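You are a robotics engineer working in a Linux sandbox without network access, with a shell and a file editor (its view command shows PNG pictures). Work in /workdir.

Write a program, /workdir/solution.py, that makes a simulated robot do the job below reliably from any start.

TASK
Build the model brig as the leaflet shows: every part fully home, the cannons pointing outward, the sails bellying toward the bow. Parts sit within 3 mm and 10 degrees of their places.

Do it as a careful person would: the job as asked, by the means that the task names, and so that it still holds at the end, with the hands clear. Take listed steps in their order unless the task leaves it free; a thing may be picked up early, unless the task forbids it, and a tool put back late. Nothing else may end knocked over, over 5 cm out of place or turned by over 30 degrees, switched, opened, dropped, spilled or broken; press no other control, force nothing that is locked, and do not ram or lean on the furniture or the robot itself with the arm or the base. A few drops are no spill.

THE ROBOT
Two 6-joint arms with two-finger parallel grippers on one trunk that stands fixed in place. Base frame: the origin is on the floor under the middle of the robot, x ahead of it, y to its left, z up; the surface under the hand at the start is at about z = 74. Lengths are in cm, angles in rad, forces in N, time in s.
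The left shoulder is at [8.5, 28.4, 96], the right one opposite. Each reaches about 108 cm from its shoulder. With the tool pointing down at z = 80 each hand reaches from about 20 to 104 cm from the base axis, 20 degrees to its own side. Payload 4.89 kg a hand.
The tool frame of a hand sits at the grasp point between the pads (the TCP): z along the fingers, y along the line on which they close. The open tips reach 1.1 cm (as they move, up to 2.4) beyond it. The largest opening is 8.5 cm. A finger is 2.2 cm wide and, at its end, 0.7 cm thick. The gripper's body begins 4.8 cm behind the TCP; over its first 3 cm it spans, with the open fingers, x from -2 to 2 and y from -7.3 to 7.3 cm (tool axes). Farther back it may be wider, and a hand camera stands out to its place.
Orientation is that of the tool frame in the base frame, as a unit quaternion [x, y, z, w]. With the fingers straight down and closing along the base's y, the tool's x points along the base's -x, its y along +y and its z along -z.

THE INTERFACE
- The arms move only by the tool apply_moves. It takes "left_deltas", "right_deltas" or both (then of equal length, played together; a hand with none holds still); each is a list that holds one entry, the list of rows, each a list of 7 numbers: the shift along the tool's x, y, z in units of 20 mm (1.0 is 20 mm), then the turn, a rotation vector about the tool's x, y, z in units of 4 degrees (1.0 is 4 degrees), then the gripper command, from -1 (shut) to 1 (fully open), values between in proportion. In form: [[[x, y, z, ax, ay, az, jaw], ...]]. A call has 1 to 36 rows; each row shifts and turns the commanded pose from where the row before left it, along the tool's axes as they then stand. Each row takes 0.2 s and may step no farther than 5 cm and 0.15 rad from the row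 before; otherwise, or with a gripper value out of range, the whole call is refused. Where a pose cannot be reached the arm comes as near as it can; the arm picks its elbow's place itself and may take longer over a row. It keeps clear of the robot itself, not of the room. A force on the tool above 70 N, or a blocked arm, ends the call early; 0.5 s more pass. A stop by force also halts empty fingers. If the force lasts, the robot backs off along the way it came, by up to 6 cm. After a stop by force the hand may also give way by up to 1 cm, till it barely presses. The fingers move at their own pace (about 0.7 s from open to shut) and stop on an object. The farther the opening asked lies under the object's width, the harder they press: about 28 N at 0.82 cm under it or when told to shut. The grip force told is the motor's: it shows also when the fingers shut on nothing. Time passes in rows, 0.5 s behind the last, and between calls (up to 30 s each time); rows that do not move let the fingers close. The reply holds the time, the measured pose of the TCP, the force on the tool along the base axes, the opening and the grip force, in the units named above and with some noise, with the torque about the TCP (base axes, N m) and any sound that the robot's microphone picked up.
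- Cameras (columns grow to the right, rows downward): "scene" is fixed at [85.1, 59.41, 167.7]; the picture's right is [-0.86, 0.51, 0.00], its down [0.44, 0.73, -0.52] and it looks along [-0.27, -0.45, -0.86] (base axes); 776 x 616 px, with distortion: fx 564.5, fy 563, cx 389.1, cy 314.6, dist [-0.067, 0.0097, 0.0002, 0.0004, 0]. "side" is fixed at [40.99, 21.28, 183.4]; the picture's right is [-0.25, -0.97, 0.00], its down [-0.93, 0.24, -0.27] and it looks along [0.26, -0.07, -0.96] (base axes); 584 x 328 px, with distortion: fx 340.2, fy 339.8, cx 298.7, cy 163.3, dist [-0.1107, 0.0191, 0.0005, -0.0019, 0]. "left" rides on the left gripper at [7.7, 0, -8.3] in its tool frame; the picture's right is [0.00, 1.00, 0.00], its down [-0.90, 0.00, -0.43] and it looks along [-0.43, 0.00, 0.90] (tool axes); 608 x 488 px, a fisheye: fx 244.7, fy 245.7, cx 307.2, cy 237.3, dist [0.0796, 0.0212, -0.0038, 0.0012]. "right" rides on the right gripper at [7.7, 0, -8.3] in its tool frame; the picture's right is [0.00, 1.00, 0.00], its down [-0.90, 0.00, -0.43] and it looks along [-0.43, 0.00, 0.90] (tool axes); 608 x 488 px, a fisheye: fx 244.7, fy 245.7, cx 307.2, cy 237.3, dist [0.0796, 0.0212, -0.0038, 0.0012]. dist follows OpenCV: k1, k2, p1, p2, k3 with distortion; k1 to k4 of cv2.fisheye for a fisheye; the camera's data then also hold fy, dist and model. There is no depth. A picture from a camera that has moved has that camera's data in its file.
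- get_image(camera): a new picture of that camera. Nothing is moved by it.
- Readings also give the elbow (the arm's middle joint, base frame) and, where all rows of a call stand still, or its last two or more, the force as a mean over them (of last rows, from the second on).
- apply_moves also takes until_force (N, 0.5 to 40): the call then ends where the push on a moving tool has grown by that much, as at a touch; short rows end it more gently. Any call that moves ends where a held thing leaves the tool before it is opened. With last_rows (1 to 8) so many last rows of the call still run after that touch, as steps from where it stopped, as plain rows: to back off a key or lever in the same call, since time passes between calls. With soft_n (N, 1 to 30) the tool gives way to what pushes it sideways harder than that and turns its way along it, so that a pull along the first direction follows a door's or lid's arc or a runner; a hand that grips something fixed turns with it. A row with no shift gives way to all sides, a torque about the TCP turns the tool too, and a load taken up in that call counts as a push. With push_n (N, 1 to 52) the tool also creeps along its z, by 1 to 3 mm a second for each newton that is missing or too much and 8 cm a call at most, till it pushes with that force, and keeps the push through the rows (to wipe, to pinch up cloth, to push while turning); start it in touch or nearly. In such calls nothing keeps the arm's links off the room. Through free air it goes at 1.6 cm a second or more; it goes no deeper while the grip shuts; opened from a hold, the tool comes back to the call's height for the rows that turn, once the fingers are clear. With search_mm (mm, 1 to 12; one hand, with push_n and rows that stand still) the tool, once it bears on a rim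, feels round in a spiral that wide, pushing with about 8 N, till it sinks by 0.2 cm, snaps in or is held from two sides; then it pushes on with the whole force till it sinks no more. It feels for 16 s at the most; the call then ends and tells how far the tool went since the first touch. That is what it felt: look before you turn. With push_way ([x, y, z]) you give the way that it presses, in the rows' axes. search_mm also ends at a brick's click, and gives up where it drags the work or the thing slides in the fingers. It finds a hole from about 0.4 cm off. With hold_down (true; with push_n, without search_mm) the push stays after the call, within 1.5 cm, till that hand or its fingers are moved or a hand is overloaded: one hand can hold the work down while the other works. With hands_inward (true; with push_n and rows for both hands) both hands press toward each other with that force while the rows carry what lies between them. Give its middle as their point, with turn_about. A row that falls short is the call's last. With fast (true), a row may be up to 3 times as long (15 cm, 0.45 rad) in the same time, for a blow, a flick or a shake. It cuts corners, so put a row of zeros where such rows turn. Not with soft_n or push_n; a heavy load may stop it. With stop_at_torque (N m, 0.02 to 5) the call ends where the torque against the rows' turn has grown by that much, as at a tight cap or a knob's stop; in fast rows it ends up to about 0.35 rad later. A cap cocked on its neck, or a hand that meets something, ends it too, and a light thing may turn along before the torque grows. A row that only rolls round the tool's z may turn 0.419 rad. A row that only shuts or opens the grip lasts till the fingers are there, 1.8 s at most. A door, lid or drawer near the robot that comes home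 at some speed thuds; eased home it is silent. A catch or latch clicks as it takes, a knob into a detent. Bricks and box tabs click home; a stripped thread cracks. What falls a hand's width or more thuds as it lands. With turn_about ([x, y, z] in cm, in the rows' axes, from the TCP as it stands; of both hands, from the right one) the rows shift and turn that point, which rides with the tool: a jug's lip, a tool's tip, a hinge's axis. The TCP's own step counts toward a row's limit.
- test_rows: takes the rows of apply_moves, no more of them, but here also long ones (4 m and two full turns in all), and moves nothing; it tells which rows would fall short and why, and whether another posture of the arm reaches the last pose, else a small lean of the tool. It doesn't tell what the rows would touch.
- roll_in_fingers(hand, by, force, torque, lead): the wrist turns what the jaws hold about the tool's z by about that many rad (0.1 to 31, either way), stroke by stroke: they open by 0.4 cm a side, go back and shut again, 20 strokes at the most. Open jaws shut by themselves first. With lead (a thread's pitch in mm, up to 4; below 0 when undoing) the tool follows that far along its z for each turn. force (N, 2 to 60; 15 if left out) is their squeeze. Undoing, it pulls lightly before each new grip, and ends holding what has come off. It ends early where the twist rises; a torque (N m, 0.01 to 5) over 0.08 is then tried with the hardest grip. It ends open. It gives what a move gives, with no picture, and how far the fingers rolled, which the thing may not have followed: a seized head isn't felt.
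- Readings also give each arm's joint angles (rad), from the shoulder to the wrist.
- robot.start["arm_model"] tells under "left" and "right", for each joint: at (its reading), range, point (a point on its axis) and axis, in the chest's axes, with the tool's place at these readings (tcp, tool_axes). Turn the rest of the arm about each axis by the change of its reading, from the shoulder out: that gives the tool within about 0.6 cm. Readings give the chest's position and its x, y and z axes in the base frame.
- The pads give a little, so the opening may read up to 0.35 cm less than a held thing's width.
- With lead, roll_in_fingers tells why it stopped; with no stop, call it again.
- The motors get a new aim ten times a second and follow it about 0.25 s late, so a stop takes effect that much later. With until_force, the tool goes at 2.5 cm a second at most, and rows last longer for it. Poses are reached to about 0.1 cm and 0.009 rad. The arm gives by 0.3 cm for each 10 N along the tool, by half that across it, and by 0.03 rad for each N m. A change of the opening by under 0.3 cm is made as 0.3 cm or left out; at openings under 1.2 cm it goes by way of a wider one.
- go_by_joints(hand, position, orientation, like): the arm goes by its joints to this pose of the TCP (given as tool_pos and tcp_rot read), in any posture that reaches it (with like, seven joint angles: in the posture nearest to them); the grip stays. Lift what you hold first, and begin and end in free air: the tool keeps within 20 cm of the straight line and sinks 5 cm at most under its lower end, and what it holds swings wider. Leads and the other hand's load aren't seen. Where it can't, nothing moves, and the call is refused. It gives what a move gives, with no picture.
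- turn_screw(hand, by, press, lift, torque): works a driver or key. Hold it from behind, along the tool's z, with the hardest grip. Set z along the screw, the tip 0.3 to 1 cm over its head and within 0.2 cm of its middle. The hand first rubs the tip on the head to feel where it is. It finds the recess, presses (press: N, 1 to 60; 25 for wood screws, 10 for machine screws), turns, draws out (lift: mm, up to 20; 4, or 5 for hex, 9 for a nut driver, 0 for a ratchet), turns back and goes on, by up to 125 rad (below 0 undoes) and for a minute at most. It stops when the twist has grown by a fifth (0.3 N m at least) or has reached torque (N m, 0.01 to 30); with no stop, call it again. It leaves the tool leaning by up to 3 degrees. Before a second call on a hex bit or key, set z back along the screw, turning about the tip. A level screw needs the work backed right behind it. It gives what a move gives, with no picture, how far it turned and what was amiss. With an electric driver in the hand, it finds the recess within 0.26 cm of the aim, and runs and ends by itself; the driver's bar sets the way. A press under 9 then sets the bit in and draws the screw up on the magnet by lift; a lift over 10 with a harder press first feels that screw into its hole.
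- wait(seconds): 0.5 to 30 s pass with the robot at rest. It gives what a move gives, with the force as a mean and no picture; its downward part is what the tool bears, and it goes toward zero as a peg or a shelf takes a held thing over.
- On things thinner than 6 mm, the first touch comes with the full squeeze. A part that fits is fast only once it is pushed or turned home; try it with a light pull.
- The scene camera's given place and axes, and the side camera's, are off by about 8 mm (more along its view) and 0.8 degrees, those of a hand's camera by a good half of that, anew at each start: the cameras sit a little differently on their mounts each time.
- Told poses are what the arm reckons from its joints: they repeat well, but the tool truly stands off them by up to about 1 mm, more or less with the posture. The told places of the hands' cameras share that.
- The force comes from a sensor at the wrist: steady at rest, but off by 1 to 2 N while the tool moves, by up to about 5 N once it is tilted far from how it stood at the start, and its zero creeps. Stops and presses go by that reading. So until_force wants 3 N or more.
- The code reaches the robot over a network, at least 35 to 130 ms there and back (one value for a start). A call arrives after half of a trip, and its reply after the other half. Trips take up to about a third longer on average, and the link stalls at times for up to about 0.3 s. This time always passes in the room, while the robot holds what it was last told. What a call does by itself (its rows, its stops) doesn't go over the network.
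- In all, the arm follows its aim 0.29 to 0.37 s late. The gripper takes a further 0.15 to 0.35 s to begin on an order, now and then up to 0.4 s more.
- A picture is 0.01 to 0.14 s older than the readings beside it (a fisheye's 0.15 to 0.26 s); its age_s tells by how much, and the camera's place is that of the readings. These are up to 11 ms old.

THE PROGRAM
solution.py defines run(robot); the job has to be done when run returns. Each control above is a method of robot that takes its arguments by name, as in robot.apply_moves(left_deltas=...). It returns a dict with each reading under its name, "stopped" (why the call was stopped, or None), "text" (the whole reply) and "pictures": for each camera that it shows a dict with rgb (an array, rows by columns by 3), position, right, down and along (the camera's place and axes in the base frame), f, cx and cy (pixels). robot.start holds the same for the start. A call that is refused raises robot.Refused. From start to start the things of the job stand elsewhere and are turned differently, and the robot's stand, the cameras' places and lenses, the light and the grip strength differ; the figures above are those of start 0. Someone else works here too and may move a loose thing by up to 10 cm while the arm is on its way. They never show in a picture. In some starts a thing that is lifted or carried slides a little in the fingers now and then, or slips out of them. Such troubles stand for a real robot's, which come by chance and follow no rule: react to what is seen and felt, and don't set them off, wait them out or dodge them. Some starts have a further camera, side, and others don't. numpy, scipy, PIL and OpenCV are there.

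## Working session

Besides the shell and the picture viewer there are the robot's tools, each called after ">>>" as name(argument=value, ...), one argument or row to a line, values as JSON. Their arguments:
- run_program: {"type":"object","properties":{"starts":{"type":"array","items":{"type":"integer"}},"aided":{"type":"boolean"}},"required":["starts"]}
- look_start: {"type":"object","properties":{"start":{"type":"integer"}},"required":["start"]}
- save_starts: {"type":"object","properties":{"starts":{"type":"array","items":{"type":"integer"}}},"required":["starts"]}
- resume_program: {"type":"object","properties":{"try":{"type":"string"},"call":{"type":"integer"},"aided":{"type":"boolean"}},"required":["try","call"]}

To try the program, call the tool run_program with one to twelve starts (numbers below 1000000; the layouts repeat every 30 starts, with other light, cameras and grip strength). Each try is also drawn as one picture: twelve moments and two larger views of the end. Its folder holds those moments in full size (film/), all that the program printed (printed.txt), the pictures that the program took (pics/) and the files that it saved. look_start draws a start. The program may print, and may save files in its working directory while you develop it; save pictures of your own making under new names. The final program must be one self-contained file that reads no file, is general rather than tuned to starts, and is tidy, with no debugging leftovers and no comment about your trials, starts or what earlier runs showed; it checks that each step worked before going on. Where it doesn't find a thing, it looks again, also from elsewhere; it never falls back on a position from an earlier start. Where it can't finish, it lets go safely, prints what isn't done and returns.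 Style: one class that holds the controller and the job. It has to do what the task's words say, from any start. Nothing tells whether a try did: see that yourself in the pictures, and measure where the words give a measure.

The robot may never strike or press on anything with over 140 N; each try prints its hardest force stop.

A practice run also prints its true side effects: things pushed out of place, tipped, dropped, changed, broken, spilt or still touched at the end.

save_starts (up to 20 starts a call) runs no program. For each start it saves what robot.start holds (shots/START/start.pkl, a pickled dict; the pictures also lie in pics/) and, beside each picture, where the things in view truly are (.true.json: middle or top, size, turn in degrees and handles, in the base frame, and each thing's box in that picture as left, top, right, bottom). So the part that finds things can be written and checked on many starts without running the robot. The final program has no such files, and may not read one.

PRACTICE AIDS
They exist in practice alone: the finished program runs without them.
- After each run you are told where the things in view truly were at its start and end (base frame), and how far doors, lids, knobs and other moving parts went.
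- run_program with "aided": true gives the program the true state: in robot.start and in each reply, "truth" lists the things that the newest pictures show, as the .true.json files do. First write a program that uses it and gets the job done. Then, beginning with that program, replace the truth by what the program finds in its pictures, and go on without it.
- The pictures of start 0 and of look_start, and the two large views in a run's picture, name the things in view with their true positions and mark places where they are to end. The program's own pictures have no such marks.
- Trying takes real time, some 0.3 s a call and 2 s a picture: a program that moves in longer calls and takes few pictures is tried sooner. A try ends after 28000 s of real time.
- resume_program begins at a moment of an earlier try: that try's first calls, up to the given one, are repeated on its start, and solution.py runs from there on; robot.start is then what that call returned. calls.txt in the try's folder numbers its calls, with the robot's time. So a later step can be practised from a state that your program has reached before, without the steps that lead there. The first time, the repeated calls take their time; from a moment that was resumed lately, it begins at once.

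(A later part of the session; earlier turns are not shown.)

View /workdir/o.png

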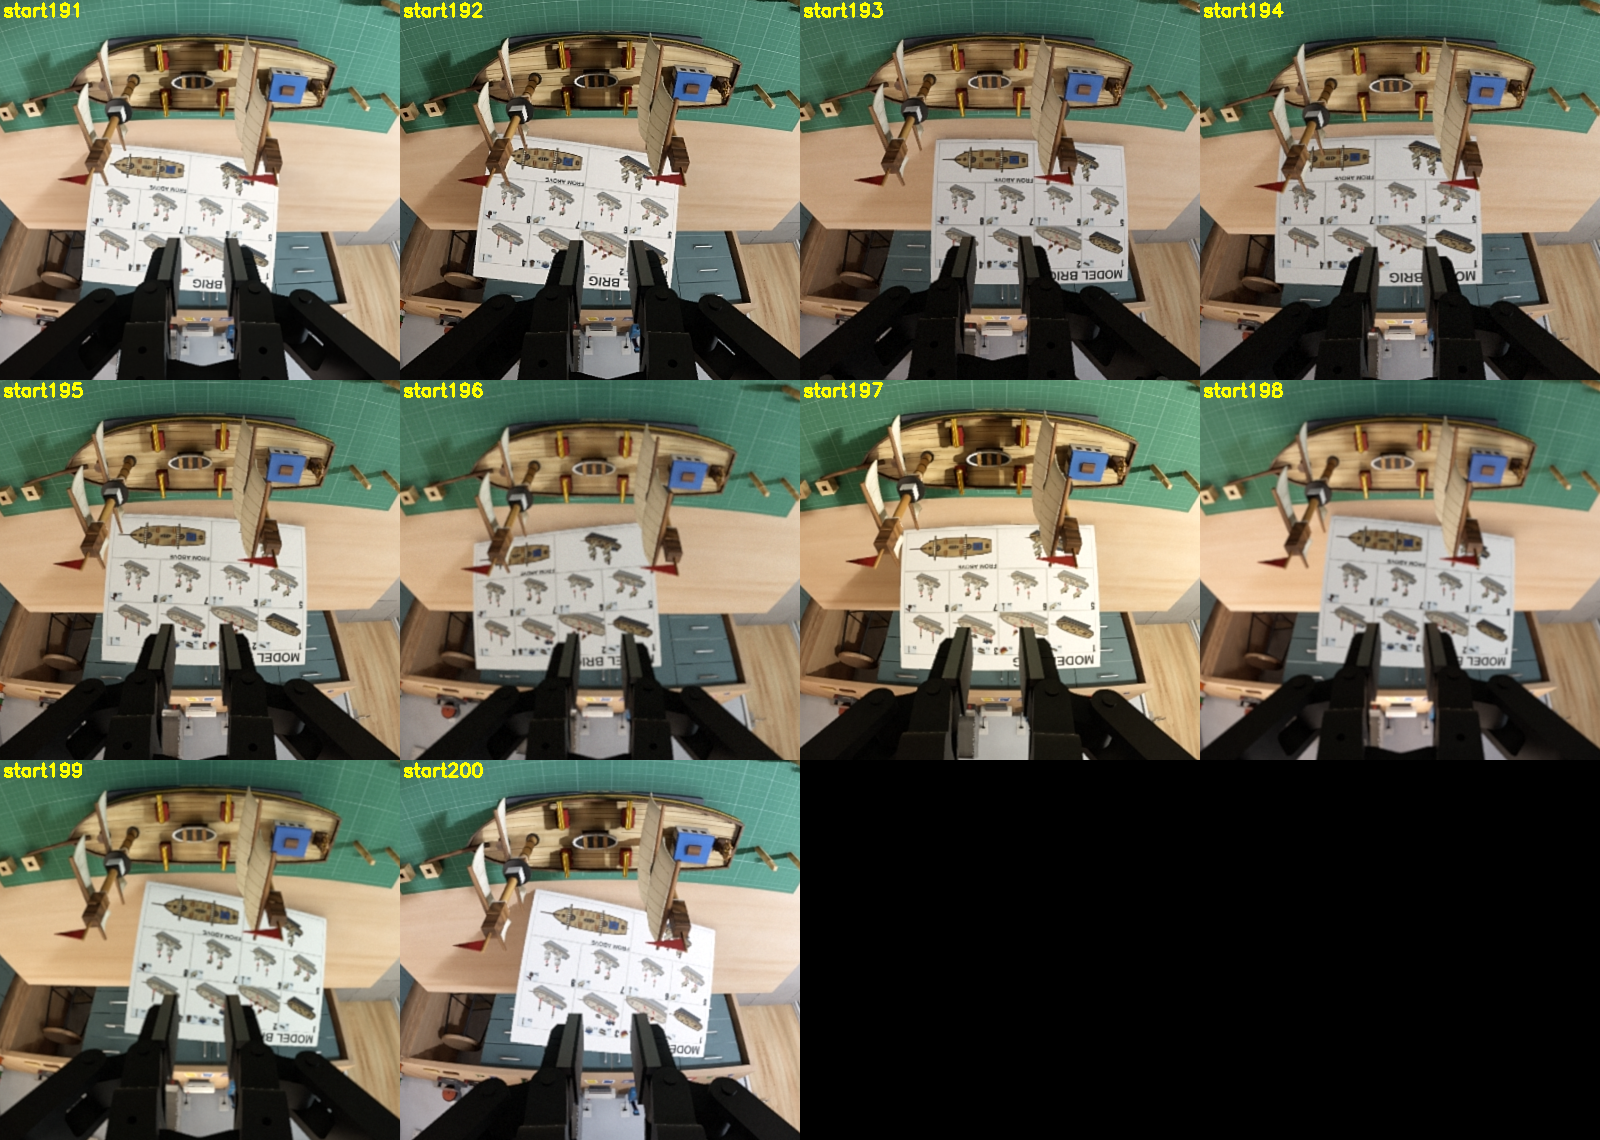

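>>> run_program(
  starts=[201,202,203,204,205,206,207,208,209,210],
)

```text
start 201: the program ran to its end; ended at 862 s after 409 calls; force stops 0; side effects: none; picture: runs/048_start201/film.png
truly, at the start (base frame, cm): ship cannon middle [44.1, 27.1, 76.1], turned -177.0 degrees; ship cannon middle [61.5, 59.1, 75.3], turned -2.0 degrees; ship cannon middle [50.7, 25.0, 76.1], turned -88.0 degrees; ship cannon middle [50.9, 20.6, 76.1], turned 60.0 degrees; deck house middle [44.0, 3.0, 76.7], turned -67.0 degrees; ship boat middle [51.5, 11.5, 76.0], turned -84.0 degrees; ship helm middle [54.6, 1.9, 76.8], turned 135.0 degrees; thick mast middle [71.0, -17.0, 80.9], turned -90.0 degrees; wide sail middle [68.0, 51.2, 78.9], turned -90.0 degrees; topmast middle [53.8, -26.3, 79.5], turned -62.0 degrees; narrow sail middle [52.0, 51.2, 79.1], turned -90.0 degrees; pennant middle [52.1, -12.2, 76.8], turned -127.0 degrees; thick mast middle [71.0, -24.0, 80.9], turned -90.0 degrees; wide sail middle [68.0, 43.7, 78.9], turned -90.0 degrees; topmast middle [44.9, -20.3, 79.5], turned 120.0 degrees; narrow sail middle [52.0, 43.7, 79.1], turned -90.0 degrees
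truly, at the end (base frame, cm): ship cannon middle [61.4, 19.5, 82.9], turned -90.0 degrees; ship cannon middle [68.8, 19.5, 82.9], turned 90.0 degrees; ship cannon middle [61.3, 11.1, 82.9], turned -90.0 degrees; ship cannon middle [68.8, 11.0, 82.9], turned 90.0 degrees; deck house middle [65.1, 28.3, 83.5], turned 89.0 degrees; ship boat middle [65.1, 15.2, 82.8], turned -90.0 degrees; ship helm middle [65.2, 33.5, 83.6], turned -90.0 degrees; thick mast middle [65.1, 23.3, 86.1], turned -90.0 degrees; wide sail middle [65.1, 22.4, 88.0], turned -90.0 degrees; topmast middle [65.1, 6.4, 95.6], turned -90.0 degrees; narrow sail middle [65.1, 22.4, 96.4], turned -90.0 degrees; pennant middle [65.1, 5.0, 101.0], turned -90.0 degrees; thick mast middle [65.1, 6.5, 86.1], turned -90.0 degrees; wide sail middle [65.1, 5.6, 88.0], turned -91.0 degrees; topmast middle [65.1, 23.3, 95.5], turned 180.0 degrees; narrow sail middle [65.0, 5.6, 96.4], turned -90.0 degrees
The brig is built.

start 202: the program ran to its end; ended at 845 s after 415 calls; force stops 0; side effects: none; picture: runs/048_start202/film.png
truly, at the start (base frame, cm): ship cannon middle [64.5, 19.3, 76.1], turned -52.0 degrees; ship cannon middle [60.7, 4.6, 76.1], turned -139.0 degrees; ship cannon middle [70.6, 12.1, 76.1], turned 10.0 degrees; ship cannon middle [64.7, 13.5, 76.1], turned -15.0 degrees; deck house middle [59.7, -9.1, 76.7], turned 14.0 degrees; ship boat middle [66.5, 1.5, 76.0], turned -84.0 degrees; ship helm middle [66.5, -8.7, 76.8], turned 130.0 degrees; thick mast middle [86.0, -27.0, 80.9], turned -90.0 degrees; wide sail middle [83.0, 41.2, 78.9], turned -90.0 degrees; topmast middle [67.3, -33.0, 79.5], turned -14.0 degrees; narrow sail middle [67.0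, 41.2, 79.1], turned -90.0 degrees; pennant middle [73.1, -37.2, 76.8], turned -92.0 degrees; thick mast middle [86.0, -34.0, 80.9], turned -90.0 degrees; wide sail middle [83.0, 33.7, 78.9], turned -90.0 degrees; topmast middle [59.1, -26.6, 79.5], turned -83.0 degrees; narrow sail middle [67.0, 33.7, 79.1], turned -90.0 degrees
truly, at the end (base frame, cm): ship cannon middle [76.3, 1.0, 82.9], turned -90.0 degrees; ship cannon middle [76.3, 9.5, 82.9], turned -90.0 degrees; ship cannon middle [83.7, 1.0, 82.9], turned 90.0 degrees; ship cannon middle [83.7, 9.6, 82.9], turned 90.0 degrees; deck house middle [80.0, 18.3, 83.5], turned -90.0 degrees; ship boat middle [80.0, 5.3, 82.8], turned -90.0 degrees; ship helm middle [80.0, 23.5, 83.6], turned 90.0 degrees; thick mast middle [80.0, 13.3, 86.1], turned -90.0 degrees; wide sail middle [80.0, -4.4, 88.0], turned -91.0 degrees; topmast middle [80.1, -3.5, 95.6], turned 0.0 degrees; narrow sail middle [80.1, 12.4, 96.4], turned -90.0 degrees; pennant middle [80.1, -4.9, 101.0], turned -90.0 degrees; thick mast middle [80.0, -3.5, 86.1], turned -90.0 degrees; wide sail middle [80.0, 12.4, 88.0], turned -90.0 degrees; topmast middle [80.0, 13.2, 95.5], turned 0.0 degrees; narrow sail middle [80.1, -4.4, 96.4], turned -90.0 degrees
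The brig is built.

start 203: the program ran to its end; ended at 1069 s after 527 calls; force stops 0; side effects: none; picture: runs/048_start203/film.png
truly, at the start (base frame, cm): ship cannon middle [43.3, 10.3, 76.1], turned -64.0 degrees; ship cannon middle [42.6, 17.0, 76.1], turned -52.0 degrees; ship cannon middle [51.4, 4.5, 76.1], turned 120.0 degrees; ship cannon middle [50.7, -0.6, 76.1], turned -81.0 degrees; deck house middle [47.1, -17.5, 76.7], turned -7.0 degrees; ship boat middle [53.7, -8.1, 76.0], turned 89.0 degrees; ship helm middle [59.6, -52.7, 74.9], turned 135.0 degrees; thick mast middle [71.0, -37.0, 80.9], turned -90.0 degrees; wide sail middle [68.0, 31.2, 78.9], turned -90.0 degrees; topmast middle [59.7, -45.2, 79.5], turned 14.0 degrees; narrow sail middle [52.0, 31.2, 79.1], turned -90.0 degrees; pennant middle [48.6, -43.9, 76.8], turned -48.0 degrees; thick mast middle [71.0, -44.0, 80.9], turned -90.0 degrees; wide sail middle [68.0, 23.7, 78.9], turned -90.0 degrees; topmast middle [76.3, -32.2, 79.5], turned -5.0 degrees; narrow sail middle [52.0, 23.7, 79.1], turned -90.0 degrees
truly, at the end (base frame, cm): ship cannon middle [68.7, -0.5, 82.9], turned 91.0 degrees; ship cannon middle [61.3, -0.5, 82.9], turned -90.0 degrees; ship cannon middle [68.7, -9.0, 82.9], turned 90.0 degrees; ship cannon middle [61.3, -9.0, 82.9], turned -90.0 degrees; deck house middle [65.0, 8.3, 83.5], turned 90.0 degrees; ship boat middle [65.0, -4.8, 82.8], turned 91.0 degrees; ship helm middle [65.0, 13.4, 83.6], turned 90.0 degrees; thick mast middle [65.0, -13.5, 86.1], turned -90.0 degrees; wide sail middle [65.0, 2.4, 88.0], turned -90.0 degrees; topmast middle [65.1, -13.6, 95.6], turned 0.0 degrees; narrow sail middle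 [65.1, 2.4, 96.4], turned -90.0 degrees; pennant middle [65.1, 1.8, 101.0], turned -90.0 degrees; thick mast middle [65.0, 3.3, 86.1], turned -90.0 degrees; wide sail middle [65.0, -14.4, 88.0], turned -90.0 degrees; topmast middle [65.1, 3.3, 95.6], turned 0.0 degrees; narrow sail middle [65.1, -14.4, 96.4], turned -90.0 degrees
The brig is built.

start 204: the program ran to its end; ended at 791 s after 400 calls; force stops 0; side effects: none; picture: runs/048_start204/film.png
truly, at the start (base frame, cm): ship cannon middle [76.0, 49.7, 75.3], turned -68.0 degrees; ship cannon middle [55.5, -9.7, 76.1], turned 40.0 degrees; ship cannon middle [55.4, 1.4, 76.1], turned 8.0 degrees; ship cannon middle [55.7, 13.8, 76.1], turned -44.0 degrees; deck house middle [43.8, -15.6, 76.7], turned 94.0 degrees; ship boat middle [51.5, 1.5, 76.0], turned -84.0 degrees; ship helm middle [50.5, -8.9, 76.8], turned 3.0 degrees; thick mast middle [71.0, -27.0, 80.9], turned -90.0 degrees; wide sail middle [68.0, 41.2, 78.9], turned -90.0 degrees; topmast middle [54.7, -21.6, 79.5], turned 139.0 degrees; narrow sail middle [52.0, 41.2, 79.1], turned -90.0 degrees; pennant middle [48.8, -26.0, 76.8], turned -17.0 degrees; thick mast middle [71.0, -34.0, 80.9], turned -90.0 degrees; wide sail middle [68.0, 33.7, 78.9], turned -90.0 degrees; topmast middle [45.3, -32.4, 79.5], turned -128.0 degrees; narrow sail middle [52.0, 33.7, 79.1], turned -90.0 degrees
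truly, at the end (base frame, cm): ship cannon middle [61.3, 1.0, 82.9], turned -90.0 degrees; ship cannon middle [68.7, 9.5, 82.9], turned 90.0 degrees; ship cannon middle [68.7, 1.0, 82.9], turned 90.0 degrees; ship cannon middle [61.3, 9.5, 82.9], turned -90.0 degrees; deck house middle [65.0, 18.3, 83.5], turned 90.0 degrees; ship boat middle [65.0, 5.3, 82.8], turned -90.0 degrees; ship helm middle [65.0, 23.4, 83.6], turned 90.0 degrees; thick mast middle [65.0, 13.3, 86.1], turned -90.0 degrees; wide sail middle [65.0, -4.3, 88.0], turned -90.0 degrees; topmast middle [65.0, 13.2, 95.6], turned 180.0 degrees; narrow sail middle [65.1, -4.4, 96.4], turned -90.0 degrees; pennant middle [65.1, -5.0, 101.0], turned -90.0 degrees; thick mast middle [65.0, -3.5, 86.1], turned -90.0 degrees; wide sail middle [65.1, 12.4, 88.0], turned -90.0 degrees; topmast middle [65.0, -3.6, 95.6], turned -90.0 degrees; narrow sail middle [65.0, 12.4, 96.4], turned -90.0 degrees
The brig is built.

start 205: the program ran to its end; ended at 838 s after 402 calls; force stops 0; side effects: none; picture: runs/048_start205/film.png
truly, at the start (base frame, cm): ship cannon middle [43.4, 41.6, 76.1], turned 53.0 degrees; ship cannon middle [37.0, -8.6, 75.3], turned 0.0 degrees; ship cannon middle [45.6, 3.2, 76.1], turned 164.0 degrees; ship cannon middle [50.3, 0.9, 76.1], turned 0.0 degrees; deck house middle [48.2, -11.7, 76.7], turned -101.0 degrees; ship boat middle [47.4, 11.4, 76.0], turned 99.0 degrees; ship helm middle [41.8, -5.0, 76.8], turned -136.0 degrees; thick mast middle [66.0, -32.0, 80.9], turned -90.0 degrees; wide sail middle [63.0, 36.2, 78.9], turned -90.0 degrees; topmast middle [52.8, -30.0, 79.5], turned -8.0 degrees; narrow sail middle [47.0, 36.2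, 79.1], turned -90.0 degrees; pennant middle [41.0, -34.7, 76.8], turned -52.0 degrees; thick mast middle [66.0, -39.0, 80.9], turned -90.0 degrees; wide sail middle [63.0, 28.7, 78.9], turned -90.0 degrees; topmast middle [59.6, -37.2, 79.5], turned -81.0 degrees; narrow sail middle [47.0, 28.7, 79.1], turned -90.0 degrees
truly, at the end (base frame, cm): ship cannon middle [56.3, -4.0, 82.9], turned -90.0 degrees; ship cannon middle [63.7, 4.5, 82.9], turned 90.0 degrees; ship cannon middle [63.7, -4.0, 82.9], turned 90.0 degrees; ship cannon middle [56.3, 4.5, 82.9], turned -90.0 degrees; deck house middle [60.0, 13.3, 83.5], turned -90.0 degrees; ship boat middle [60.0, 0.3, 82.8], turned 90.0 degrees; ship helm middle [60.0, 18.4, 83.6], turned -90.0 degrees; thick mast middle [60.0, -8.5, 86.1], turned 180.0 degrees; wide sail middle [60.0, 7.4, 88.0], turned -92.0 degrees; topmast middle [60.0, 8.3, 95.5], turned 0.0 degrees; narrow sail middle [60.0, 7.4, 96.4], turned -90.0 degrees; pennant middle [60.0, 6.9, 101.0], turned -90.0 degrees; thick mast middle [60.0, 8.3, 86.1], turned -90.0 degrees; wide sail middle [60.0, -9.4, 88.0], turned -90.0 degrees; topmast middle [60.0, -8.6, 95.6], turned -90.0 degrees; narrow sail middle [60.0, -9.5, 96.4], turned -90.0 degrees
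The brig is built.

start 206: the program ran to its end; ended at 797 s after 397 calls; force stops 0; side effects: none; picture: runs/048_start206/film.png
truly, at the start (base frame, cm): ship cannon middle [64.6, 44.4, 75.3], turned -48.0 degrees; ship cannon middle [58.5, 20.3, 76.1], turned 15.0 degrees; ship cannon middle [58.5, 9.9, 76.1], turned 75.0 degrees; ship cannon middle [54.9, 3.7, 76.1], turned -4.0 degrees; deck house middle [52.5, -19.2, 76.7], turned -57.0 degrees; ship boat middle [55.6, -4.7, 76.0], turned -103.0 degrees; ship helm middle [67.0, -44.1, 76.8], turned 92.0 degrees; thick mast middle [76.0, -32.0, 80.9], turned -90.0 degrees; wide sail middle [73.0, 36.2, 78.9], turned -90.0 degrees; topmast middle [81.5, -36.2, 79.5], turned -69.0 degrees; narrow sail middle [57.0, 36.2, 79.1], turned -90.0 degrees; pennant middle [59.7, -30.9, 76.8], turned -118.0 degrees; thick mast middle [76.0, -39.0, 80.9], turned -90.0 degrees; wide sail middle [73.0, 28.7, 78.9], turned -90.0 degrees; topmast middle [80.6, -30.0, 79.5], turned 117.0 degrees; narrow sail middle [57.0, 28.7, 79.1], turned -90.0 degrees
truly, at the end (base frame, cm): ship cannon middle [73.7, -4.0, 82.9], turned 91.0 degrees; ship cannon middle [66.3, 4.5, 82.9], turned -91.0 degrees; ship cannon middle [73.7, 4.5, 82.9], turned 90.0 degrees; ship cannon middle [66.3, -4.0, 82.9], turned -90.0 degrees; deck house middle [70.0, 13.3, 83.5], turned -90.0 degrees; ship boat middle [70.1, 0.2, 82.8], turned -90.0 degrees; ship helm middle [70.0, 18.4, 83.6], turned 90.0 degrees; thick mast middle [70.0, -8.5, 86.1], turned -90.0 degrees; wide sail middle [70.1, 7.4, 88.0], turned -90.0 degrees; topmast middle [70.0, -8.6, 95.6], turned -90.0 degrees; narrow sail middle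 [70.1, 7.3, 96.4], turned -90.0 degrees; pennant middle [70.1, 6.8, 101.0], turned -90.0 degrees; thick mast middle [70.0, 8.3, 86.1], turned -90.0 degrees; wide sail middle [70.0, -9.4, 88.0], turned -90.0 degrees; topmast middle [70.1, 8.2, 95.6], turned 90.0 degrees; narrow sail middle [70.1, -9.5, 96.4], turned -90.0 degrees
The brig is built.

start 207: the program ran to its end; ended at 813 s after 406 calls; force stops 0; side effects: none; picture: runs/048_start207/film.png
truly, at the start (base frame, cm): ship cannon middle [65.6, 38.9, 76.1], turned 124.0 degrees; ship cannon middle [55.1, 22.2, 76.1], turned 171.0 degrees; ship cannon middle [66.9, 13.9, 76.1], turned -6.0 degrees; ship cannon middle [61.9, 18.0, 76.1], turned -63.0 degrees; deck house middle [64.8, -1.5, 76.7], turned -165.0 degrees; ship boat middle [64.8, 25.1, 76.0], turned 114.0 degrees; ship helm middle [56.6, -4.5, 76.8], turned -119.0 degrees; thick mast middle [81.0, -17.0, 80.9], turned -90.0 degrees; wide sail middle [78.0, 51.2, 78.9], turned -90.0 degrees; topmast middle [63.1, -11.1, 79.5], turned -94.0 degrees; narrow sail middle [62.0, 51.2, 79.1], turned -90.0 degrees; pennant middle [55.0, -25.8, 76.8], turned 82.0 degrees; thick mast middle [81.0, -24.0, 80.9], turned -90.0 degrees; wide sail middle [78.0, 43.7, 78.9], turned -90.0 degrees; topmast middle [55.2, -19.6, 79.5], turned 77.0 degrees; narrow sail middle [62.0, 43.7, 79.1], turned -90.0 degrees
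truly, at the end (base frame, cm): ship cannon middle [78.7, 19.5, 82.9], turned 90.0 degrees; ship cannon middle [71.3, 19.5, 82.9], turned -90.0 degrees; ship cannon middle [78.7, 11.0, 82.9], turned 90.0 degrees; ship cannon middle [71.3, 11.0, 82.9], turned -90.0 degrees; deck house middle [75.0, 28.3, 83.5], turned 90.0 degrees; ship boat middle [75.0, 15.2, 82.8], turned 90.0 degrees; ship helm middle [75.0, 33.4, 83.6], turned -90.0 degrees; thick mast middle [75.0, 23.3, 86.1], turned -90.0 degrees; wide sail middle [75.0, 22.4, 88.0], turned -90.0 degrees; topmast middle [75.0, 23.2, 95.6], turned -90.0 degrees; narrow sail middle [75.1, 22.4, 96.4], turned -89.0 degrees; pennant middle [75.0, 5.0, 101.0], turned -90.0 degrees; thick mast middle [75.0, 6.5, 86.1], turned -90.0 degrees; wide sail middle [75.0, 5.6, 88.0], turned -90.0 degrees; topmast middle [75.0, 6.4, 95.6], turned 90.0 degrees; narrow sail middle [75.0, 5.5, 96.4], turned -90.0 degrees
The brig is built.

start 208: the program ran to its end; ended at 848 s after 407 calls; force stops 0; side effects: none; picture: runs/048_start208/film.png
truly, at the start (base frame, cm): ship cannon middle [52.5, -8.2, 75.9], turned 123.0 degrees; ship cannon middle [63.7, 36.4, 76.1], turned 13.0 degrees; ship cannon middle [60.7, 5.0, 76.1], turned -88.0 degrees; ship cannon middle [65.7, 0.7, 76.1], turned -84.0 degrees; deck house middle [63.1, -28.2, 76.7], turned 77.0 degrees; ship boat middle [61.5, -8.5, 76.0], turned -84.0 degrees; ship helm middle [55.3, -18.2, 76.8], turned 11.0 degrees; thick mast middle [81.0, -37.0, 80.9], turned -90.0 degrees; wide sail middle [78.0, 31.2, 78.9], turned -90.0 degrees; topmast middle [59.1, -48.1, 79.5], turned -171.0 degrees; narrow sail middle [62.0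, 31.2, 79.1], turned -90.0 degrees; pennant middle [67.5, -34.6, 76.8], turned -41.0 degrees; thick mast middle [81.0, -44.0, 80.9], turned -90.0 degrees; wide sail middle [78.0, 23.7, 78.9], turned -90.0 degrees; topmast middle [86.0, -29.8, 79.5], turned -18.0 degrees; narrow sail middle [62.0, 23.7, 79.1], turned -90.0 degrees
truly, at the end (base frame, cm): ship cannon middle [78.7, -8.9, 82.9], turned 91.0 degrees; ship cannon middle [78.6, -0.5, 82.9], turned 91.0 degrees; ship cannon middle [71.3, -8.9, 82.9], turned -89.0 degrees; ship cannon middle [71.2, -0.4, 82.9], turned -89.0 degrees; deck house middle [74.9, 8.4, 83.5], turned 90.0 degrees; ship boat middle [75.0, -4.7, 82.8], turned -90.0 degrees; ship helm middle [74.9, 13.4, 83.6], turned 90.0 degrees; thick mast middle [75.0, -13.5, 86.1], turned -90.0 degrees; wide sail middle [74.9, 2.5, 88.0], turned -90.0 degrees; topmast middle [75.0, -13.5, 95.5], turned -180.0 degrees; narrow sail middle [75.0, 2.4, 96.4], turned -90.0 degrees; pennant middle [75.1, -14.9, 101.0], turned -90.0 degrees; thick mast middle [75.0, 3.3, 86.1], turned -90.0 degrees; wide sail middle [75.0, -14.3, 88.0], turned -90.0 degrees; topmast middle [75.0, 3.3, 95.5], turned 0.0 degrees; narrow sail middle [75.1, -14.3, 96.4], turned -90.0 degrees
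The brig is built.

start 209: the program ran to its end; ended at 780 s after 382 calls; force stops 0; side effects: none; picture: runs/048_start209/film.png
truly, at the start (base frame, cm): ship cannon middle [42.8, 21.0, 76.1], turned -83.0 degrees; ship cannon middle [38.2, 14.7, 76.1], turned -28.0 degrees; ship cannon middle [45.2, 11.7, 76.1], turned -68.0 degrees; ship cannon middle [50.9, 1.1, 76.1], turned 155.0 degrees; deck house middle [41.8, -6.5, 76.7], turned 109.0 degrees; ship boat middle [46.5, 1.5, 76.0], turned -84.0 degrees; ship helm middle [49.8, -13.0, 76.8], turned -60.0 degrees; thick mast middle [66.0, -27.0, 80.9], turned -90.0 degrees; wide sail middle [63.0, 41.2, 78.9], turned -90.0 degrees; topmast middle [42.4, -24.3, 79.5], turned 125.0 degrees; narrow sail middle [47.0, 41.2, 79.1], turned -90.0 degrees; pennant middle [50.0, -36.2, 76.8], turned -48.0 degrees; thick mast middle [66.0, -34.0, 80.9], turned -90.0 degrees; wide sail middle [63.0, 33.7, 78.9], turned -90.0 degrees; topmast middle [57.0, -30.3, 79.5], turned 39.0 degrees; narrow sail middle [47.0, 33.7, 79.1], turned -90.0 degrees
truly, at the end (base frame, cm): ship cannon middle [56.3, 1.0, 82.9], turned -90.0 degrees; ship cannon middle [63.7, 1.0, 82.9], turned 90.0 degrees; ship cannon middle [63.7, 9.5, 82.9], turned 90.0 degrees; ship cannon middle [56.3, 9.5, 82.9], turned -91.0 degrees; deck house middle [60.0, 18.3, 83.5], turned -90.0 degrees; ship boat middle [60.0, 5.3, 82.8], turned -90.0 degrees; ship helm middle [60.0, 23.4, 83.6], turned 90.0 degrees; thick mast middle [60.0, 13.3, 86.1], turned -90.0 degrees; wide sail middle [60.0, 12.4, 88.0], turned -90.0 degrees; topmast middle [60.0, -3.6, 95.6], turned 90.0 degrees; narrow sail middle [60.0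, 12.4, 96.4], turned -90.0 degrees; pennant middle [60.0, -5.0, 101.0], turned -91.0 degrees; thick mast middle [60.0, -3.5, 86.1], turned -90.0 degrees; wide sail middle [60.0, -4.3, 88.0], turned -91.0 degrees; topmast middle [60.0, 13.2, 95.5], turned 0.0 degrees; narrow sail middle [60.1, -4.4, 96.4], turned -90.0 degrees
The brig is built.

start 210: the program ran to its end; ended at 1026 s after 484 calls; force stops 0; side effects: none; picture: runs/048_start210/film.png
truly, at the start (base frame, cm): ship cannon middle [70.0, 51.7, 76.1], turned 135.0 degrees; ship cannon middle [51.2, 6.3, 76.1], turned 43.0 degrees; ship cannon middle [57.2, 8.3, 76.1], turned -139.0 degrees; ship cannon middle [55.7, 14.4, 76.1], turned -81.0 degrees; deck house middle [55.4, -9.2, 76.7], turned 99.0 degrees; ship boat middle [58.7, 1.5, 76.0], turned 12.0 degrees; ship helm middle [48.9, 1.1, 76.8], turned 16.0 degrees; thick mast middle [76.0, -22.0, 80.9], turned -90.0 degrees; wide sail middle [73.0, 46.2, 78.9], turned -90.0 degrees; topmast middle [81.9, -14.5, 79.5], turned 167.0 degrees; narrow sail middle [57.0, 46.2, 79.1], turned -90.0 degrees; pennant middle [54.8, -16.3, 76.8], turned 10.0 degrees; thick mast middle [76.0, -29.0, 80.9], turned -90.0 degrees; wide sail middle [73.0, 38.7, 78.9], turned -90.0 degrees; topmast middle [48.6, -16.5, 79.5], turned 10.0 degrees; narrow sail middle [57.0, 38.7, 79.1], turned -90.0 degrees
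truly, at the end (base frame, cm): ship cannon middle [73.7, 6.0, 82.9], turned 90.0 degrees; ship cannon middle [66.3, 14.5, 82.9], turned -90.0 degrees; ship cannon middle [73.7, 14.5, 82.9], turned 90.0 degrees; ship cannon middle [66.3, 6.0, 82.9], turned -90.0 degrees; deck house middle [70.0, 23.3, 83.5], turned 90.0 degrees; ship boat middle [70.0, 10.2, 82.8], turned -90.0 degrees; ship helm middle [70.0, 28.4, 83.6], turned 90.0 degrees; thick mast middle [70.0, 18.3, 86.1], turned -90.0 degrees; wide sail middle [70.1, 0.6, 88.0], turned -90.0 degrees; topmast middle [70.1, 1.4, 95.6], turned 180.0 degrees; narrow sail middle [70.1, 17.4, 96.4], turned -90.0 degrees; pennant middle [70.1, 16.8, 101.0], turned -90.0 degrees; thick mast middle [70.0, 1.5, 86.1], turned -90.0 degrees; wide sail middle [70.0, 17.4, 88.0], turned -90.0 degrees; topmast middle [70.0, 18.2, 95.6], turned 90.0 degrees; narrow sail middle [70.1, 0.6, 96.4], turned -90.0 degrees
The brig is built.
```

```bash
cd /workdir && cmp solution.py old/final16.py && echo same && cat lastpics.py && cat fin.py && ls runs | tail -32 && python3 lastpics.py 048 -2
```

```text
same
import sys,glob,cv2,numpy as np
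rows=[]
for d in sorted(glob.glob(f'runs/{sys.argv[1]}_start*')):
    F=sorted(glob.glob(d+'/pics/*.png'))[int(sys.argv[2]) if len(sys.argv)>2 else -2]
    im=cv2.imread(F)[20:400,104:504]
    cv2.putText(im,d.split('_')[-1],(3,16),0,0.6,(0,255,255),2); rows.append(im)
rows+=[np.zeros_like(rows[0])]*(-len(rows)%4)
cv2.imwrite('o.png',np.vstack([np.hstack(rows[i:i+4]) for i in range(0,len(rows),4)]))
from lib import *
import os
def pics(run):
    F=sorted(f for f in glob.glob(f'/workdir/runs/{run}/pics/*.png') if '/000_' not in f)
    C=[l.split() for l in open(f'/workdir/runs/{run}/calls.txt') if 'image' in l]
    out=[]
    for f,c in zip(F,C):
        p=json.load(open(f[:-4]+'.json')); p['file']=f; p['call']=int(c[0]); p['t']=float(c[1]); p['cam']=f.split('_')[-1][:-4]; out.append(p)
    return out
def view(p,mount=np.eye(4)):
    q=dict(p); q['rgb']=np.ascontiguousarray(cv2.imread(p['file'])[...,::-1]); return make_view(q,mount)
def sheet(ims,n=4,f='o.png'):
    ims=ims+[np.zeros_like(ims[0])]*(-len(ims)%n); cv2.imwrite(f,np.vstack([np.hstack(ims[i:i+n]) for i in range(0,len(ims),n)]))
def mounts(P):
    place,_=find_hull([view(p) for p in P[:2]]); M={}
    for h,a in (('right',2),('left',7)):
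        V=[view(p) for p in P[a:a+5]]; hull,M[h],s=calibrate(V,find_hull(V,place)[0])
    return M,hull
if __name__=='__main__':
    P=pics(sys.argv[1]); ims=[]
    for i,p in enumerate(P):
        if int(sys.argv[2])<=p['call']<=int(sys.argv[3]):
            im=cv2.resize(cv2.imread(p['file'])[60:400,137:477],(320,320)); cv2.putText(im,f"{i} c{p['call']} {np.round(p['position']).astype(int)}",(3,14),0,0.5,(0,255,255),1); ims.append(im)
    sheet(ims,5)
045_start1081
045_start1082
046_start181
046_start182
046_start183
046_start184
046_start185
046_start186
046_start187
046_start188
046_start189
046_start190
047_start191
047_start192
047_start193
047_start194
047_start195
047_start196
047_start197
047_start198
047_start199
047_start200
048_start201
048_start202
048_start203
048_start204
048_start205
048_start206
048_start207
048_start208
048_start209
048_start210
```

View /workdir/o.png

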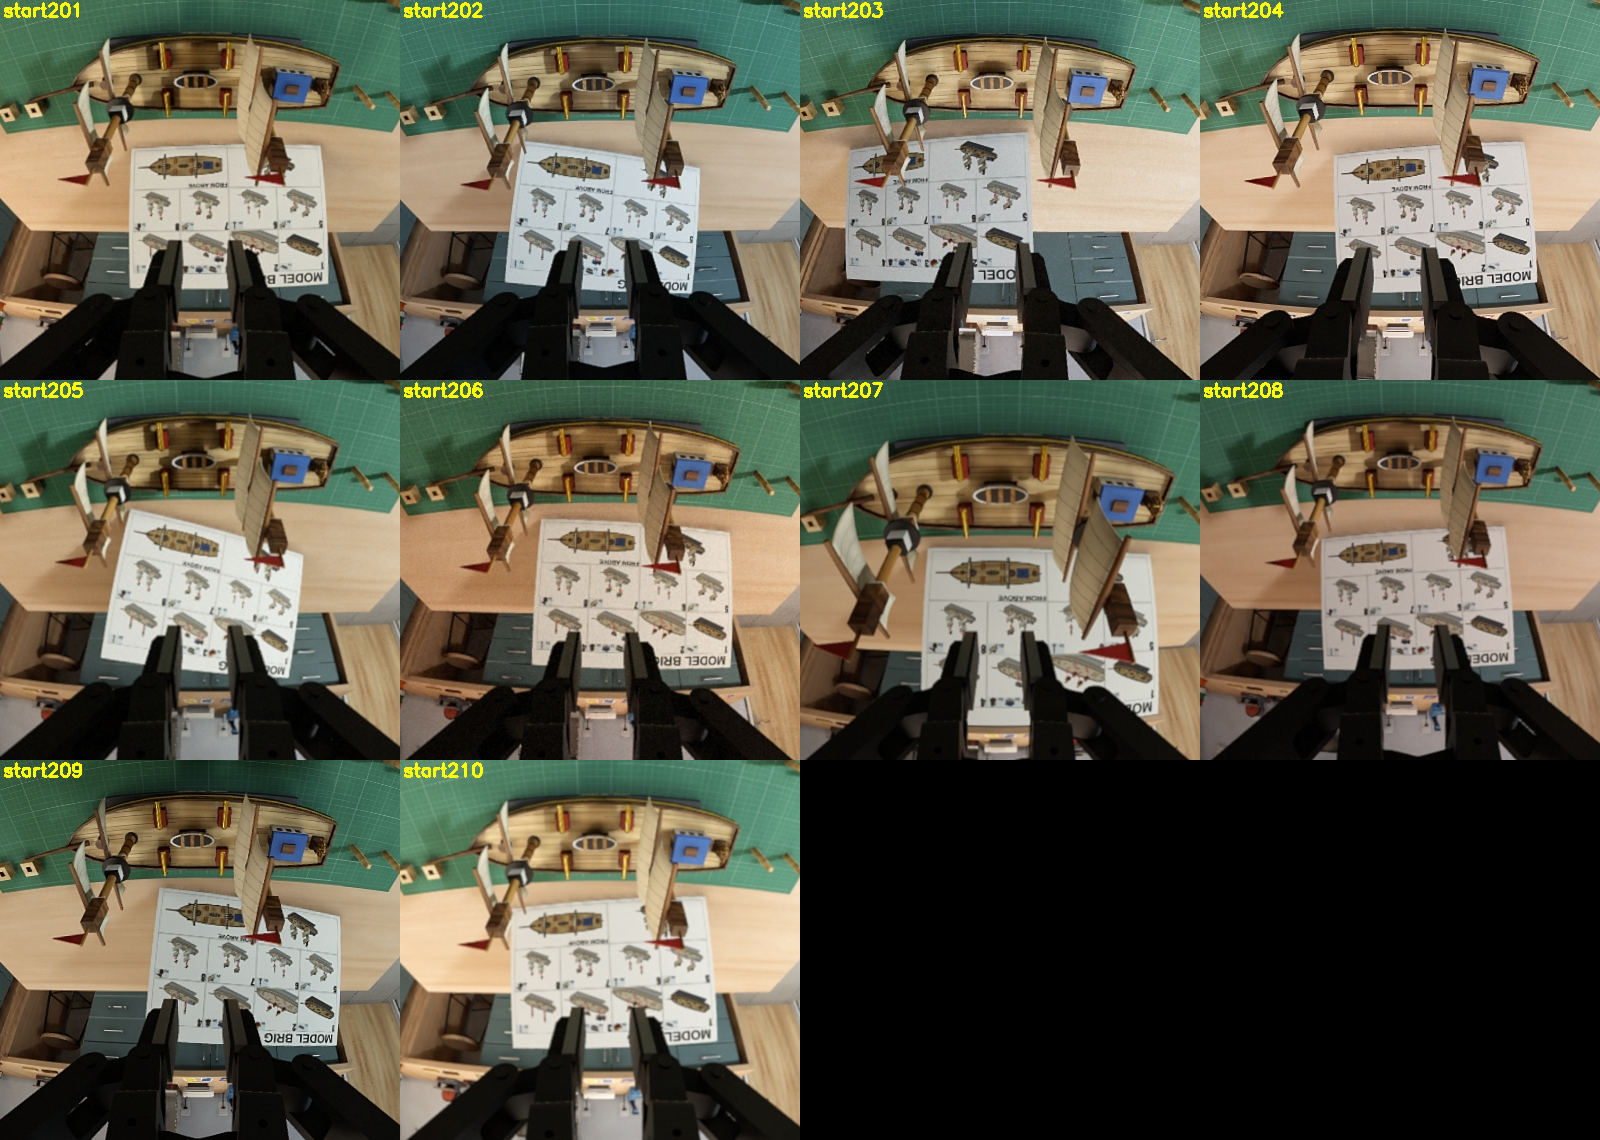

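```bash
cd /workdir && for d in runs/04[678]_start*; do echo "$d $(tail -1 $d/calls.txt | cut -c1-40) | $(cat $d/printed.txt | tr '\n' ' ' | cut -c1-200)"; done; ls runs/048_start203; head -30 runs/048_start203/calls.txt; wc solution.py
```

```text
runs/046_start181 426 873.9 s apply_moves | The brig is built. 
runs/046_start182 391 823.3 s apply_moves | The brig is built. 
runs/046_start183 431 892.6 s apply_moves | The brig is built. 
runs/046_start184 433 886.9 s apply_moves | The brig is built. 
runs/046_start185 430 882.1 s apply_moves | The brig is built. 
runs/046_start186 435 892.2 s apply_moves | The brig is built. 
runs/046_start187 437 864.9 s apply_moves | The brig is built. 
runs/046_start188 399 785.5 s apply_moves | The brig is built. 
runs/046_start189 455 948.2 s apply_moves | The brig is built. 
runs/046_start190 431 886.8 s apply_moves | The brig is built. 
runs/047_start191 386 802.3 s apply_moves | The brig is built. 
runs/047_start192 397 793.3 s apply_moves | The brig is built. 
runs/047_start193 428 851.6 s apply_moves | The brig is built. 
runs/047_start194 455 939.0 s apply_moves | The brig is built. 
runs/047_start195 410 870.9 s apply_moves | The brig is built. 
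runs/047_start196 457 918.0 s apply_moves | The brig is built. 
runs/047_start197 427 874.3 s apply_moves | The brig is built. 
runs/047_start198 391 778.1 s apply_moves | The brig is built. 
runs/047_start199 418 811.9 s apply_moves | The brig is built. 
runs/047_start200 448 909.1 s apply_moves | The brig is built. 
runs/048_start201 409 861.8 s apply_moves | The brig is built. 
runs/048_start202 415 844.8 s apply_moves | The brig is built. 
runs/048_start203 527 1069.5 s apply_moves | The brig is built. 
runs/048_start204 400 791.4 s apply_moves | The brig is built. 
runs/048_start205 402 837.6 s apply_moves | The brig is built. 
runs/048_start206 397 796.8 s apply_moves | The brig is built. 
runs/048_start207 406 813.3 s apply_moves | The brig is built. 
runs/048_start208 407 847.5 s apply_moves | The brig is built. 
runs/048_start209 382 779.8 s apply_moves | The brig is built. 
runs/048_start210 484 1026.0 s apply_moves | The brig is built. 
calls.txt
film
film.png
pics
printed.txt
solution.py
1 3.9 s apply_moves
2 6.8 s apply_moves
3 6.8 s get_image
4 9.1 s apply_moves
5 9.2 s get_image
6 11.7 s apply_moves
7 11.7 s get_image
8 14.8 s apply_moves
9 14.9 s get_image
10 17.4 s apply_moves
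11 17.4 s get_image
12 21.5 s apply_moves
13 21.6 s get_image
14 24.1 s apply_moves
15 24.1 s get_image
16 28.2 s apply_moves
17 32.8 s apply_moves
18 32.9 s get_image
19 36.0 s apply_moves
20 36.0 s get_image
21 38.5 s apply_moves
22 38.6 s get_image
23 42.7 s apply_moves
24 42.7 s get_image
25 45.2 s apply_moves
26 45.3 s get_image
27 48.0 s apply_moves
28 48.0 s get_image
29 50.1 s apply_moves
30 50.2 s get_image
  2017  13246 105976 solution.py
```

View /workdir/runs/048_start203/film.png

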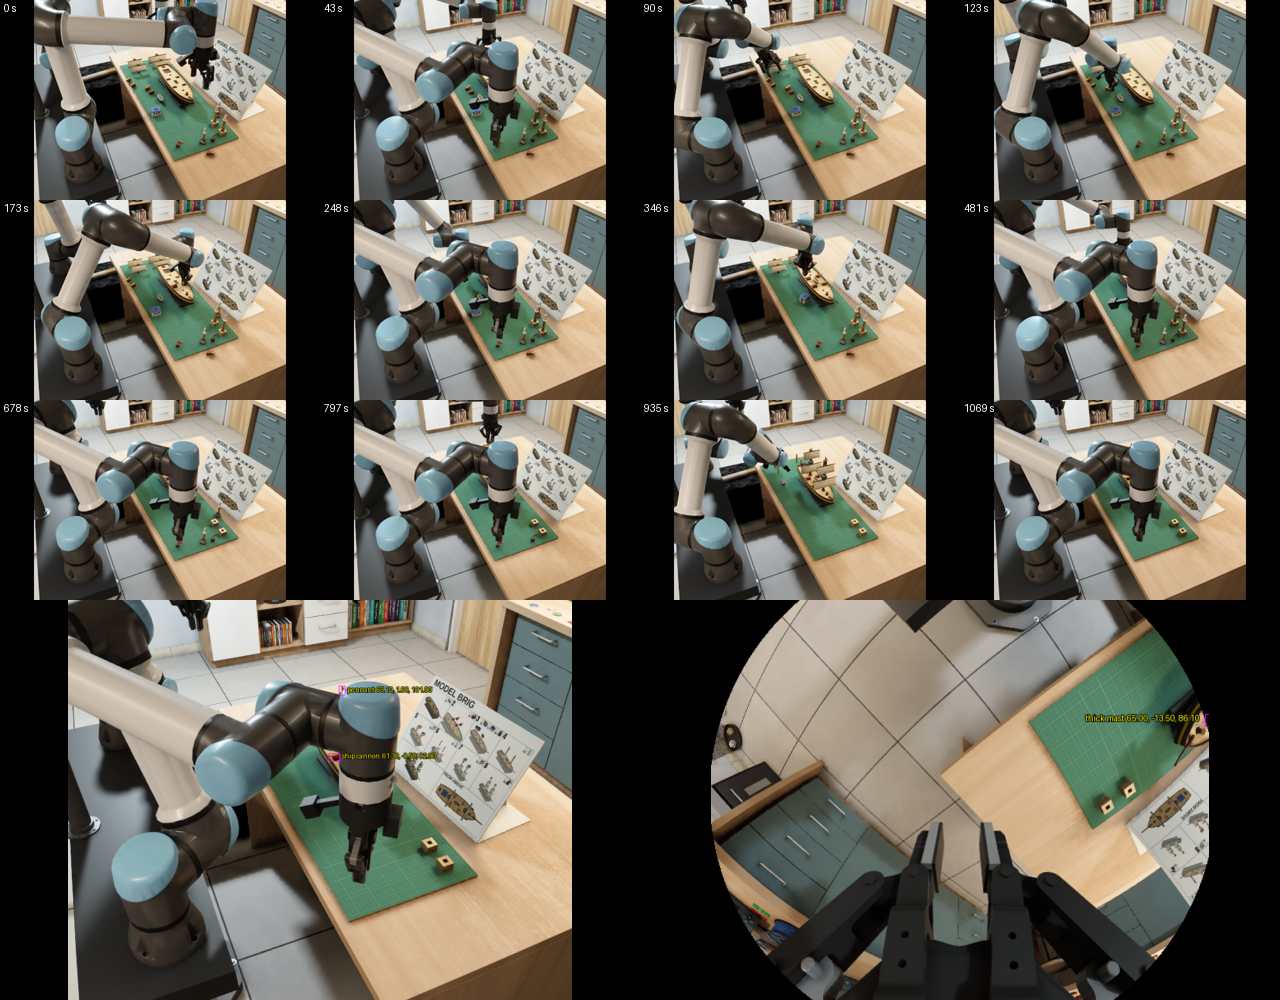

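```bash
cd /workdir && grep -n "^class \|^def \|    def " solution.py | head -170; awk '{print $4,$5,$6,$7}' runs/048_start203/calls.txt | sort | uniq -c
```

```text
24:def norm(v):
28:def unit(v):
32:def pose(at=(0, 0, 0), turn=(0, 0, 0)):
40:def spin(axis, degrees):
44:def swing(start, end):
51:def nudged(place, shift=(0, 0, 0), turn=(0, 0, 0), about=None):
57:def inverse(p):
64:def carry(p, points):
69:def turn_of(p):
73:def angle_between(a, b):
97:def box(sx, sy, z0, z1, x=0.0, y=0.0):
101:def lathe(profile, start=(0, 0, 0), axis=Z, sides=16):
109:def peg(side, z0, z1, taper):
115:def mirrored(points, axis):
119:def bevelled(planes, corners):
126:def make_solid(pieces):
138:def distance(solid, points):
144:def hides(solid, points, eye, grown=-0.015):
159:def edge_points(hull, face_of, planes, spacing):
171:def skin_points(hull, spacing):
182:def make_shape(pieces, spacing):
205:def outline(shape, eye):
217:def shown_areas(shape, ways, pick):
240:def hull_pieces():
241:    def ring(z, length=1.0, beam=1.0):
256:def leaflet_pieces():
260:def cannon_pieces():
266:def boat_pieces():
267:    def oval(profile, length, beam):
274:def house_pieces():
281:def helm_pieces():
288:def mast_pieces():
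295:def topmast_pieces():
301:def sail_pieces(collar, span, drop):
311:def pennant_pieces():
316:def make_kind(name, pieces, symmetry, depth, faces, stand=None, eye_side=(0, 0, 0)):
329:def make_kinds():
330:    def square(width, z, half_height, reluctance):
333:    def pole(width, z, half_height):
336:    def sail(name, collar, span, drop):
366:def make_seats(kinds):
368:    def on_deck(name):
373:    def above(name, height, *steps):
385:def pieces_on(seats):
398:def tip_of(opening):
403:def hand_solid(opening):
409:def _hand_solid(opening):
424:def arm_posture(hand, tool):
455:def grips_of(kind):
481:def grip_fits(kind, i):
491:def between(start, end, stride, winding=0):
501:def aiming(target, away, yaw, tilt):
509:def tones(rgb):
515:def balance(rgb):
523:def make_view(picture, mount, screens=()):
532:def project(view, points):
541:def in_frame(view, pixels):
547:def sees(view, points, others=()):
556:def sample(image, pixels):
561:def colours_at(view, grid):
568:def measure_edges(view, points, ways, reach, rising=False):
592:def solve_robustly(slopes, misses, weights, stiffness, offset, scale):
602:def springs(shifts, degrees, axes=np.eye(4)):
608:def fit_edges(shape, place, views, stiffness, others=(), about=None, reaches=(4, 3, 2, 1.5, 1.5)):
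630:def pocket_rims():
645:def measure_rims(view, hull, reach, others=()):
656:def calibrate(views, hull):
679:def level_grid(middle, size, cell, height):
685:def rectified(view, grid, others=()):
693:def mosaic(views, grid):
704:def find_pattern(image, grid, area, patches, yaws):
709:    def match(yaw):
725:def find_hull(views, near=None):
737:def find_mat(views, hull):
745:def find_leaflet(views, mat):
752:def over_mat(mat, points, margin):
756:def bench_ground(mat, middle, half):
758:    def shows(points):
774:def evidence_table():
790:def evidence_rows(backdrops, colours):
795:def clarity(shape, place, views, others):
810:def make_chart(view, ground, others):
824:def cells_behind(chart, points):
831:def read_chart(chart, points):
837:def cover(chart, shape, place):
856:def trust(charts, points, most):
863:def rate(rest, places, charts, trusts, count=300):
879:def rests_of(kind):
905:def dropped(rest, places, ground):
912:def guesses(rest, charts, ground):
937:def shaken_about(place, rest, size, count, turning, noise):
947:def polish(guess, charts, trusts, ground):
959:def views_on(shape, place, views, others):
966:def fit_part(thing, views, others):
972:def make_part(guess, views, ground, others):
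988:def foremost(rivals, each, share):
995:def lie_alike(one, other):
1001:def look_alikes(guess):
1008:def best_of(rivals, views, charts, ground, others):
1025:def find_parts(wanted, views, ground, others):
1029:    def lacking(kind):
1056:def distinct(kind, places, scores, most):
1067:def footing(shape, places, ground, others):
1078:def scattered(shape, charts, ground, others, count, noise):
1093:def stray_candidates(kind, views, ground, others):
1098:    def merit(places):
1109:    def fitted(place):
1124:def is_aloft(thing):
1129:def find_stray(kind, views, ground, others):
1138:def fixture(shape, place):
1142:class BrigBuilder:
1145:    def __init__(self, robot):
1161:    def tool(self, hand):
1166:    def width(self, hand):
1169:    def follow(self, hand, poses, **options):
1180:    def move(self, hand, goal, stride=2.0, **options):
1183:    def set_jaw(self, hand, opening):
1187:    def view_of(self, hand, picture):
1192:    def snap(self, hand):
1197:    def add(self, thing):
1201:    def remove(self, thing):
1207:    def relocate(self, thing, place):
1210:    def solids(self, *skip):
1213:    def floor(self, points):
1219:    def obstacles(self, skip=()):
1228:    def room(self, hand, tool, opening, load=None, skip=()):
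1252:    def raised(self, hand, tool, height):
1258:    def route(self, hand, goal):
1264:        def reachable(poses):
1269:        def leg(i, j):
1280:        def clear(checks, margin):
1301:    def step_out(self, hand):
1303:        def room(way):
1312:    def go(self, hand, goal):
1317:    def park(self, hand):
1323:    def travel(self, hand, goal, opening=None):
1331:    def look(self, hand, target, away, yaw, tilt=0, past=()):
1346:    def find_ship(self, ahead):
1371:    def keeping_high(self, kind=None):
1385:    def sweep(self, spread=1.0, yaw=0, kind=None):
1394:    def survey(self):
1407:    def loose(self, kind=None):
1410:    def missing(self):
1418:    def lacks(self, kind):
1421:    def discover(self, views, ground, kind=None):
1438:    def forget_gone(self, views):
1453:    def pictures(self, point, stances, past=()):
1461:    def look_round(self, point, away, tilt, past=()):
1465:    def examine(self, thing):
1476:    def rescan(self, point, kind):
1486:    def search(self, kind):
1500:    def shift_ship(self, change):
1504:    def sight_deck(self, view, at, others):
1518:    def refind_ship(self, hand):
1532:    def seat_place(self, seat):
1535:    def clearance(self, thing, shift):
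1541:    def slides(self, thing):
1545:        def is_free(shift):
1552:    def way_out(self, thing):
1554:        def can_rise(shift, margin=0.5):
1561:    def opening_at(self, hand, tool, width, thing, extras, margin, pull):
1573:    def plan(self, thing, start, goals, rise=2.0, ceiling=POOR_GRIP):
1582:        def awkward(tools):
1594:        def strain(hand, g, i):
1604:        def opening(hand, g, i):
1622:    def plan_seating(self, thing, start, seats, ceiling):
1631:    def free_places(self, thing):
1640:    def plan_relay(self, thing, seats):
1658:    def plan_clearing(self, thing):
1668:    def plan_stroke(self, thing, start, shift):
    389 apply_moves   
    138 get_image   
```

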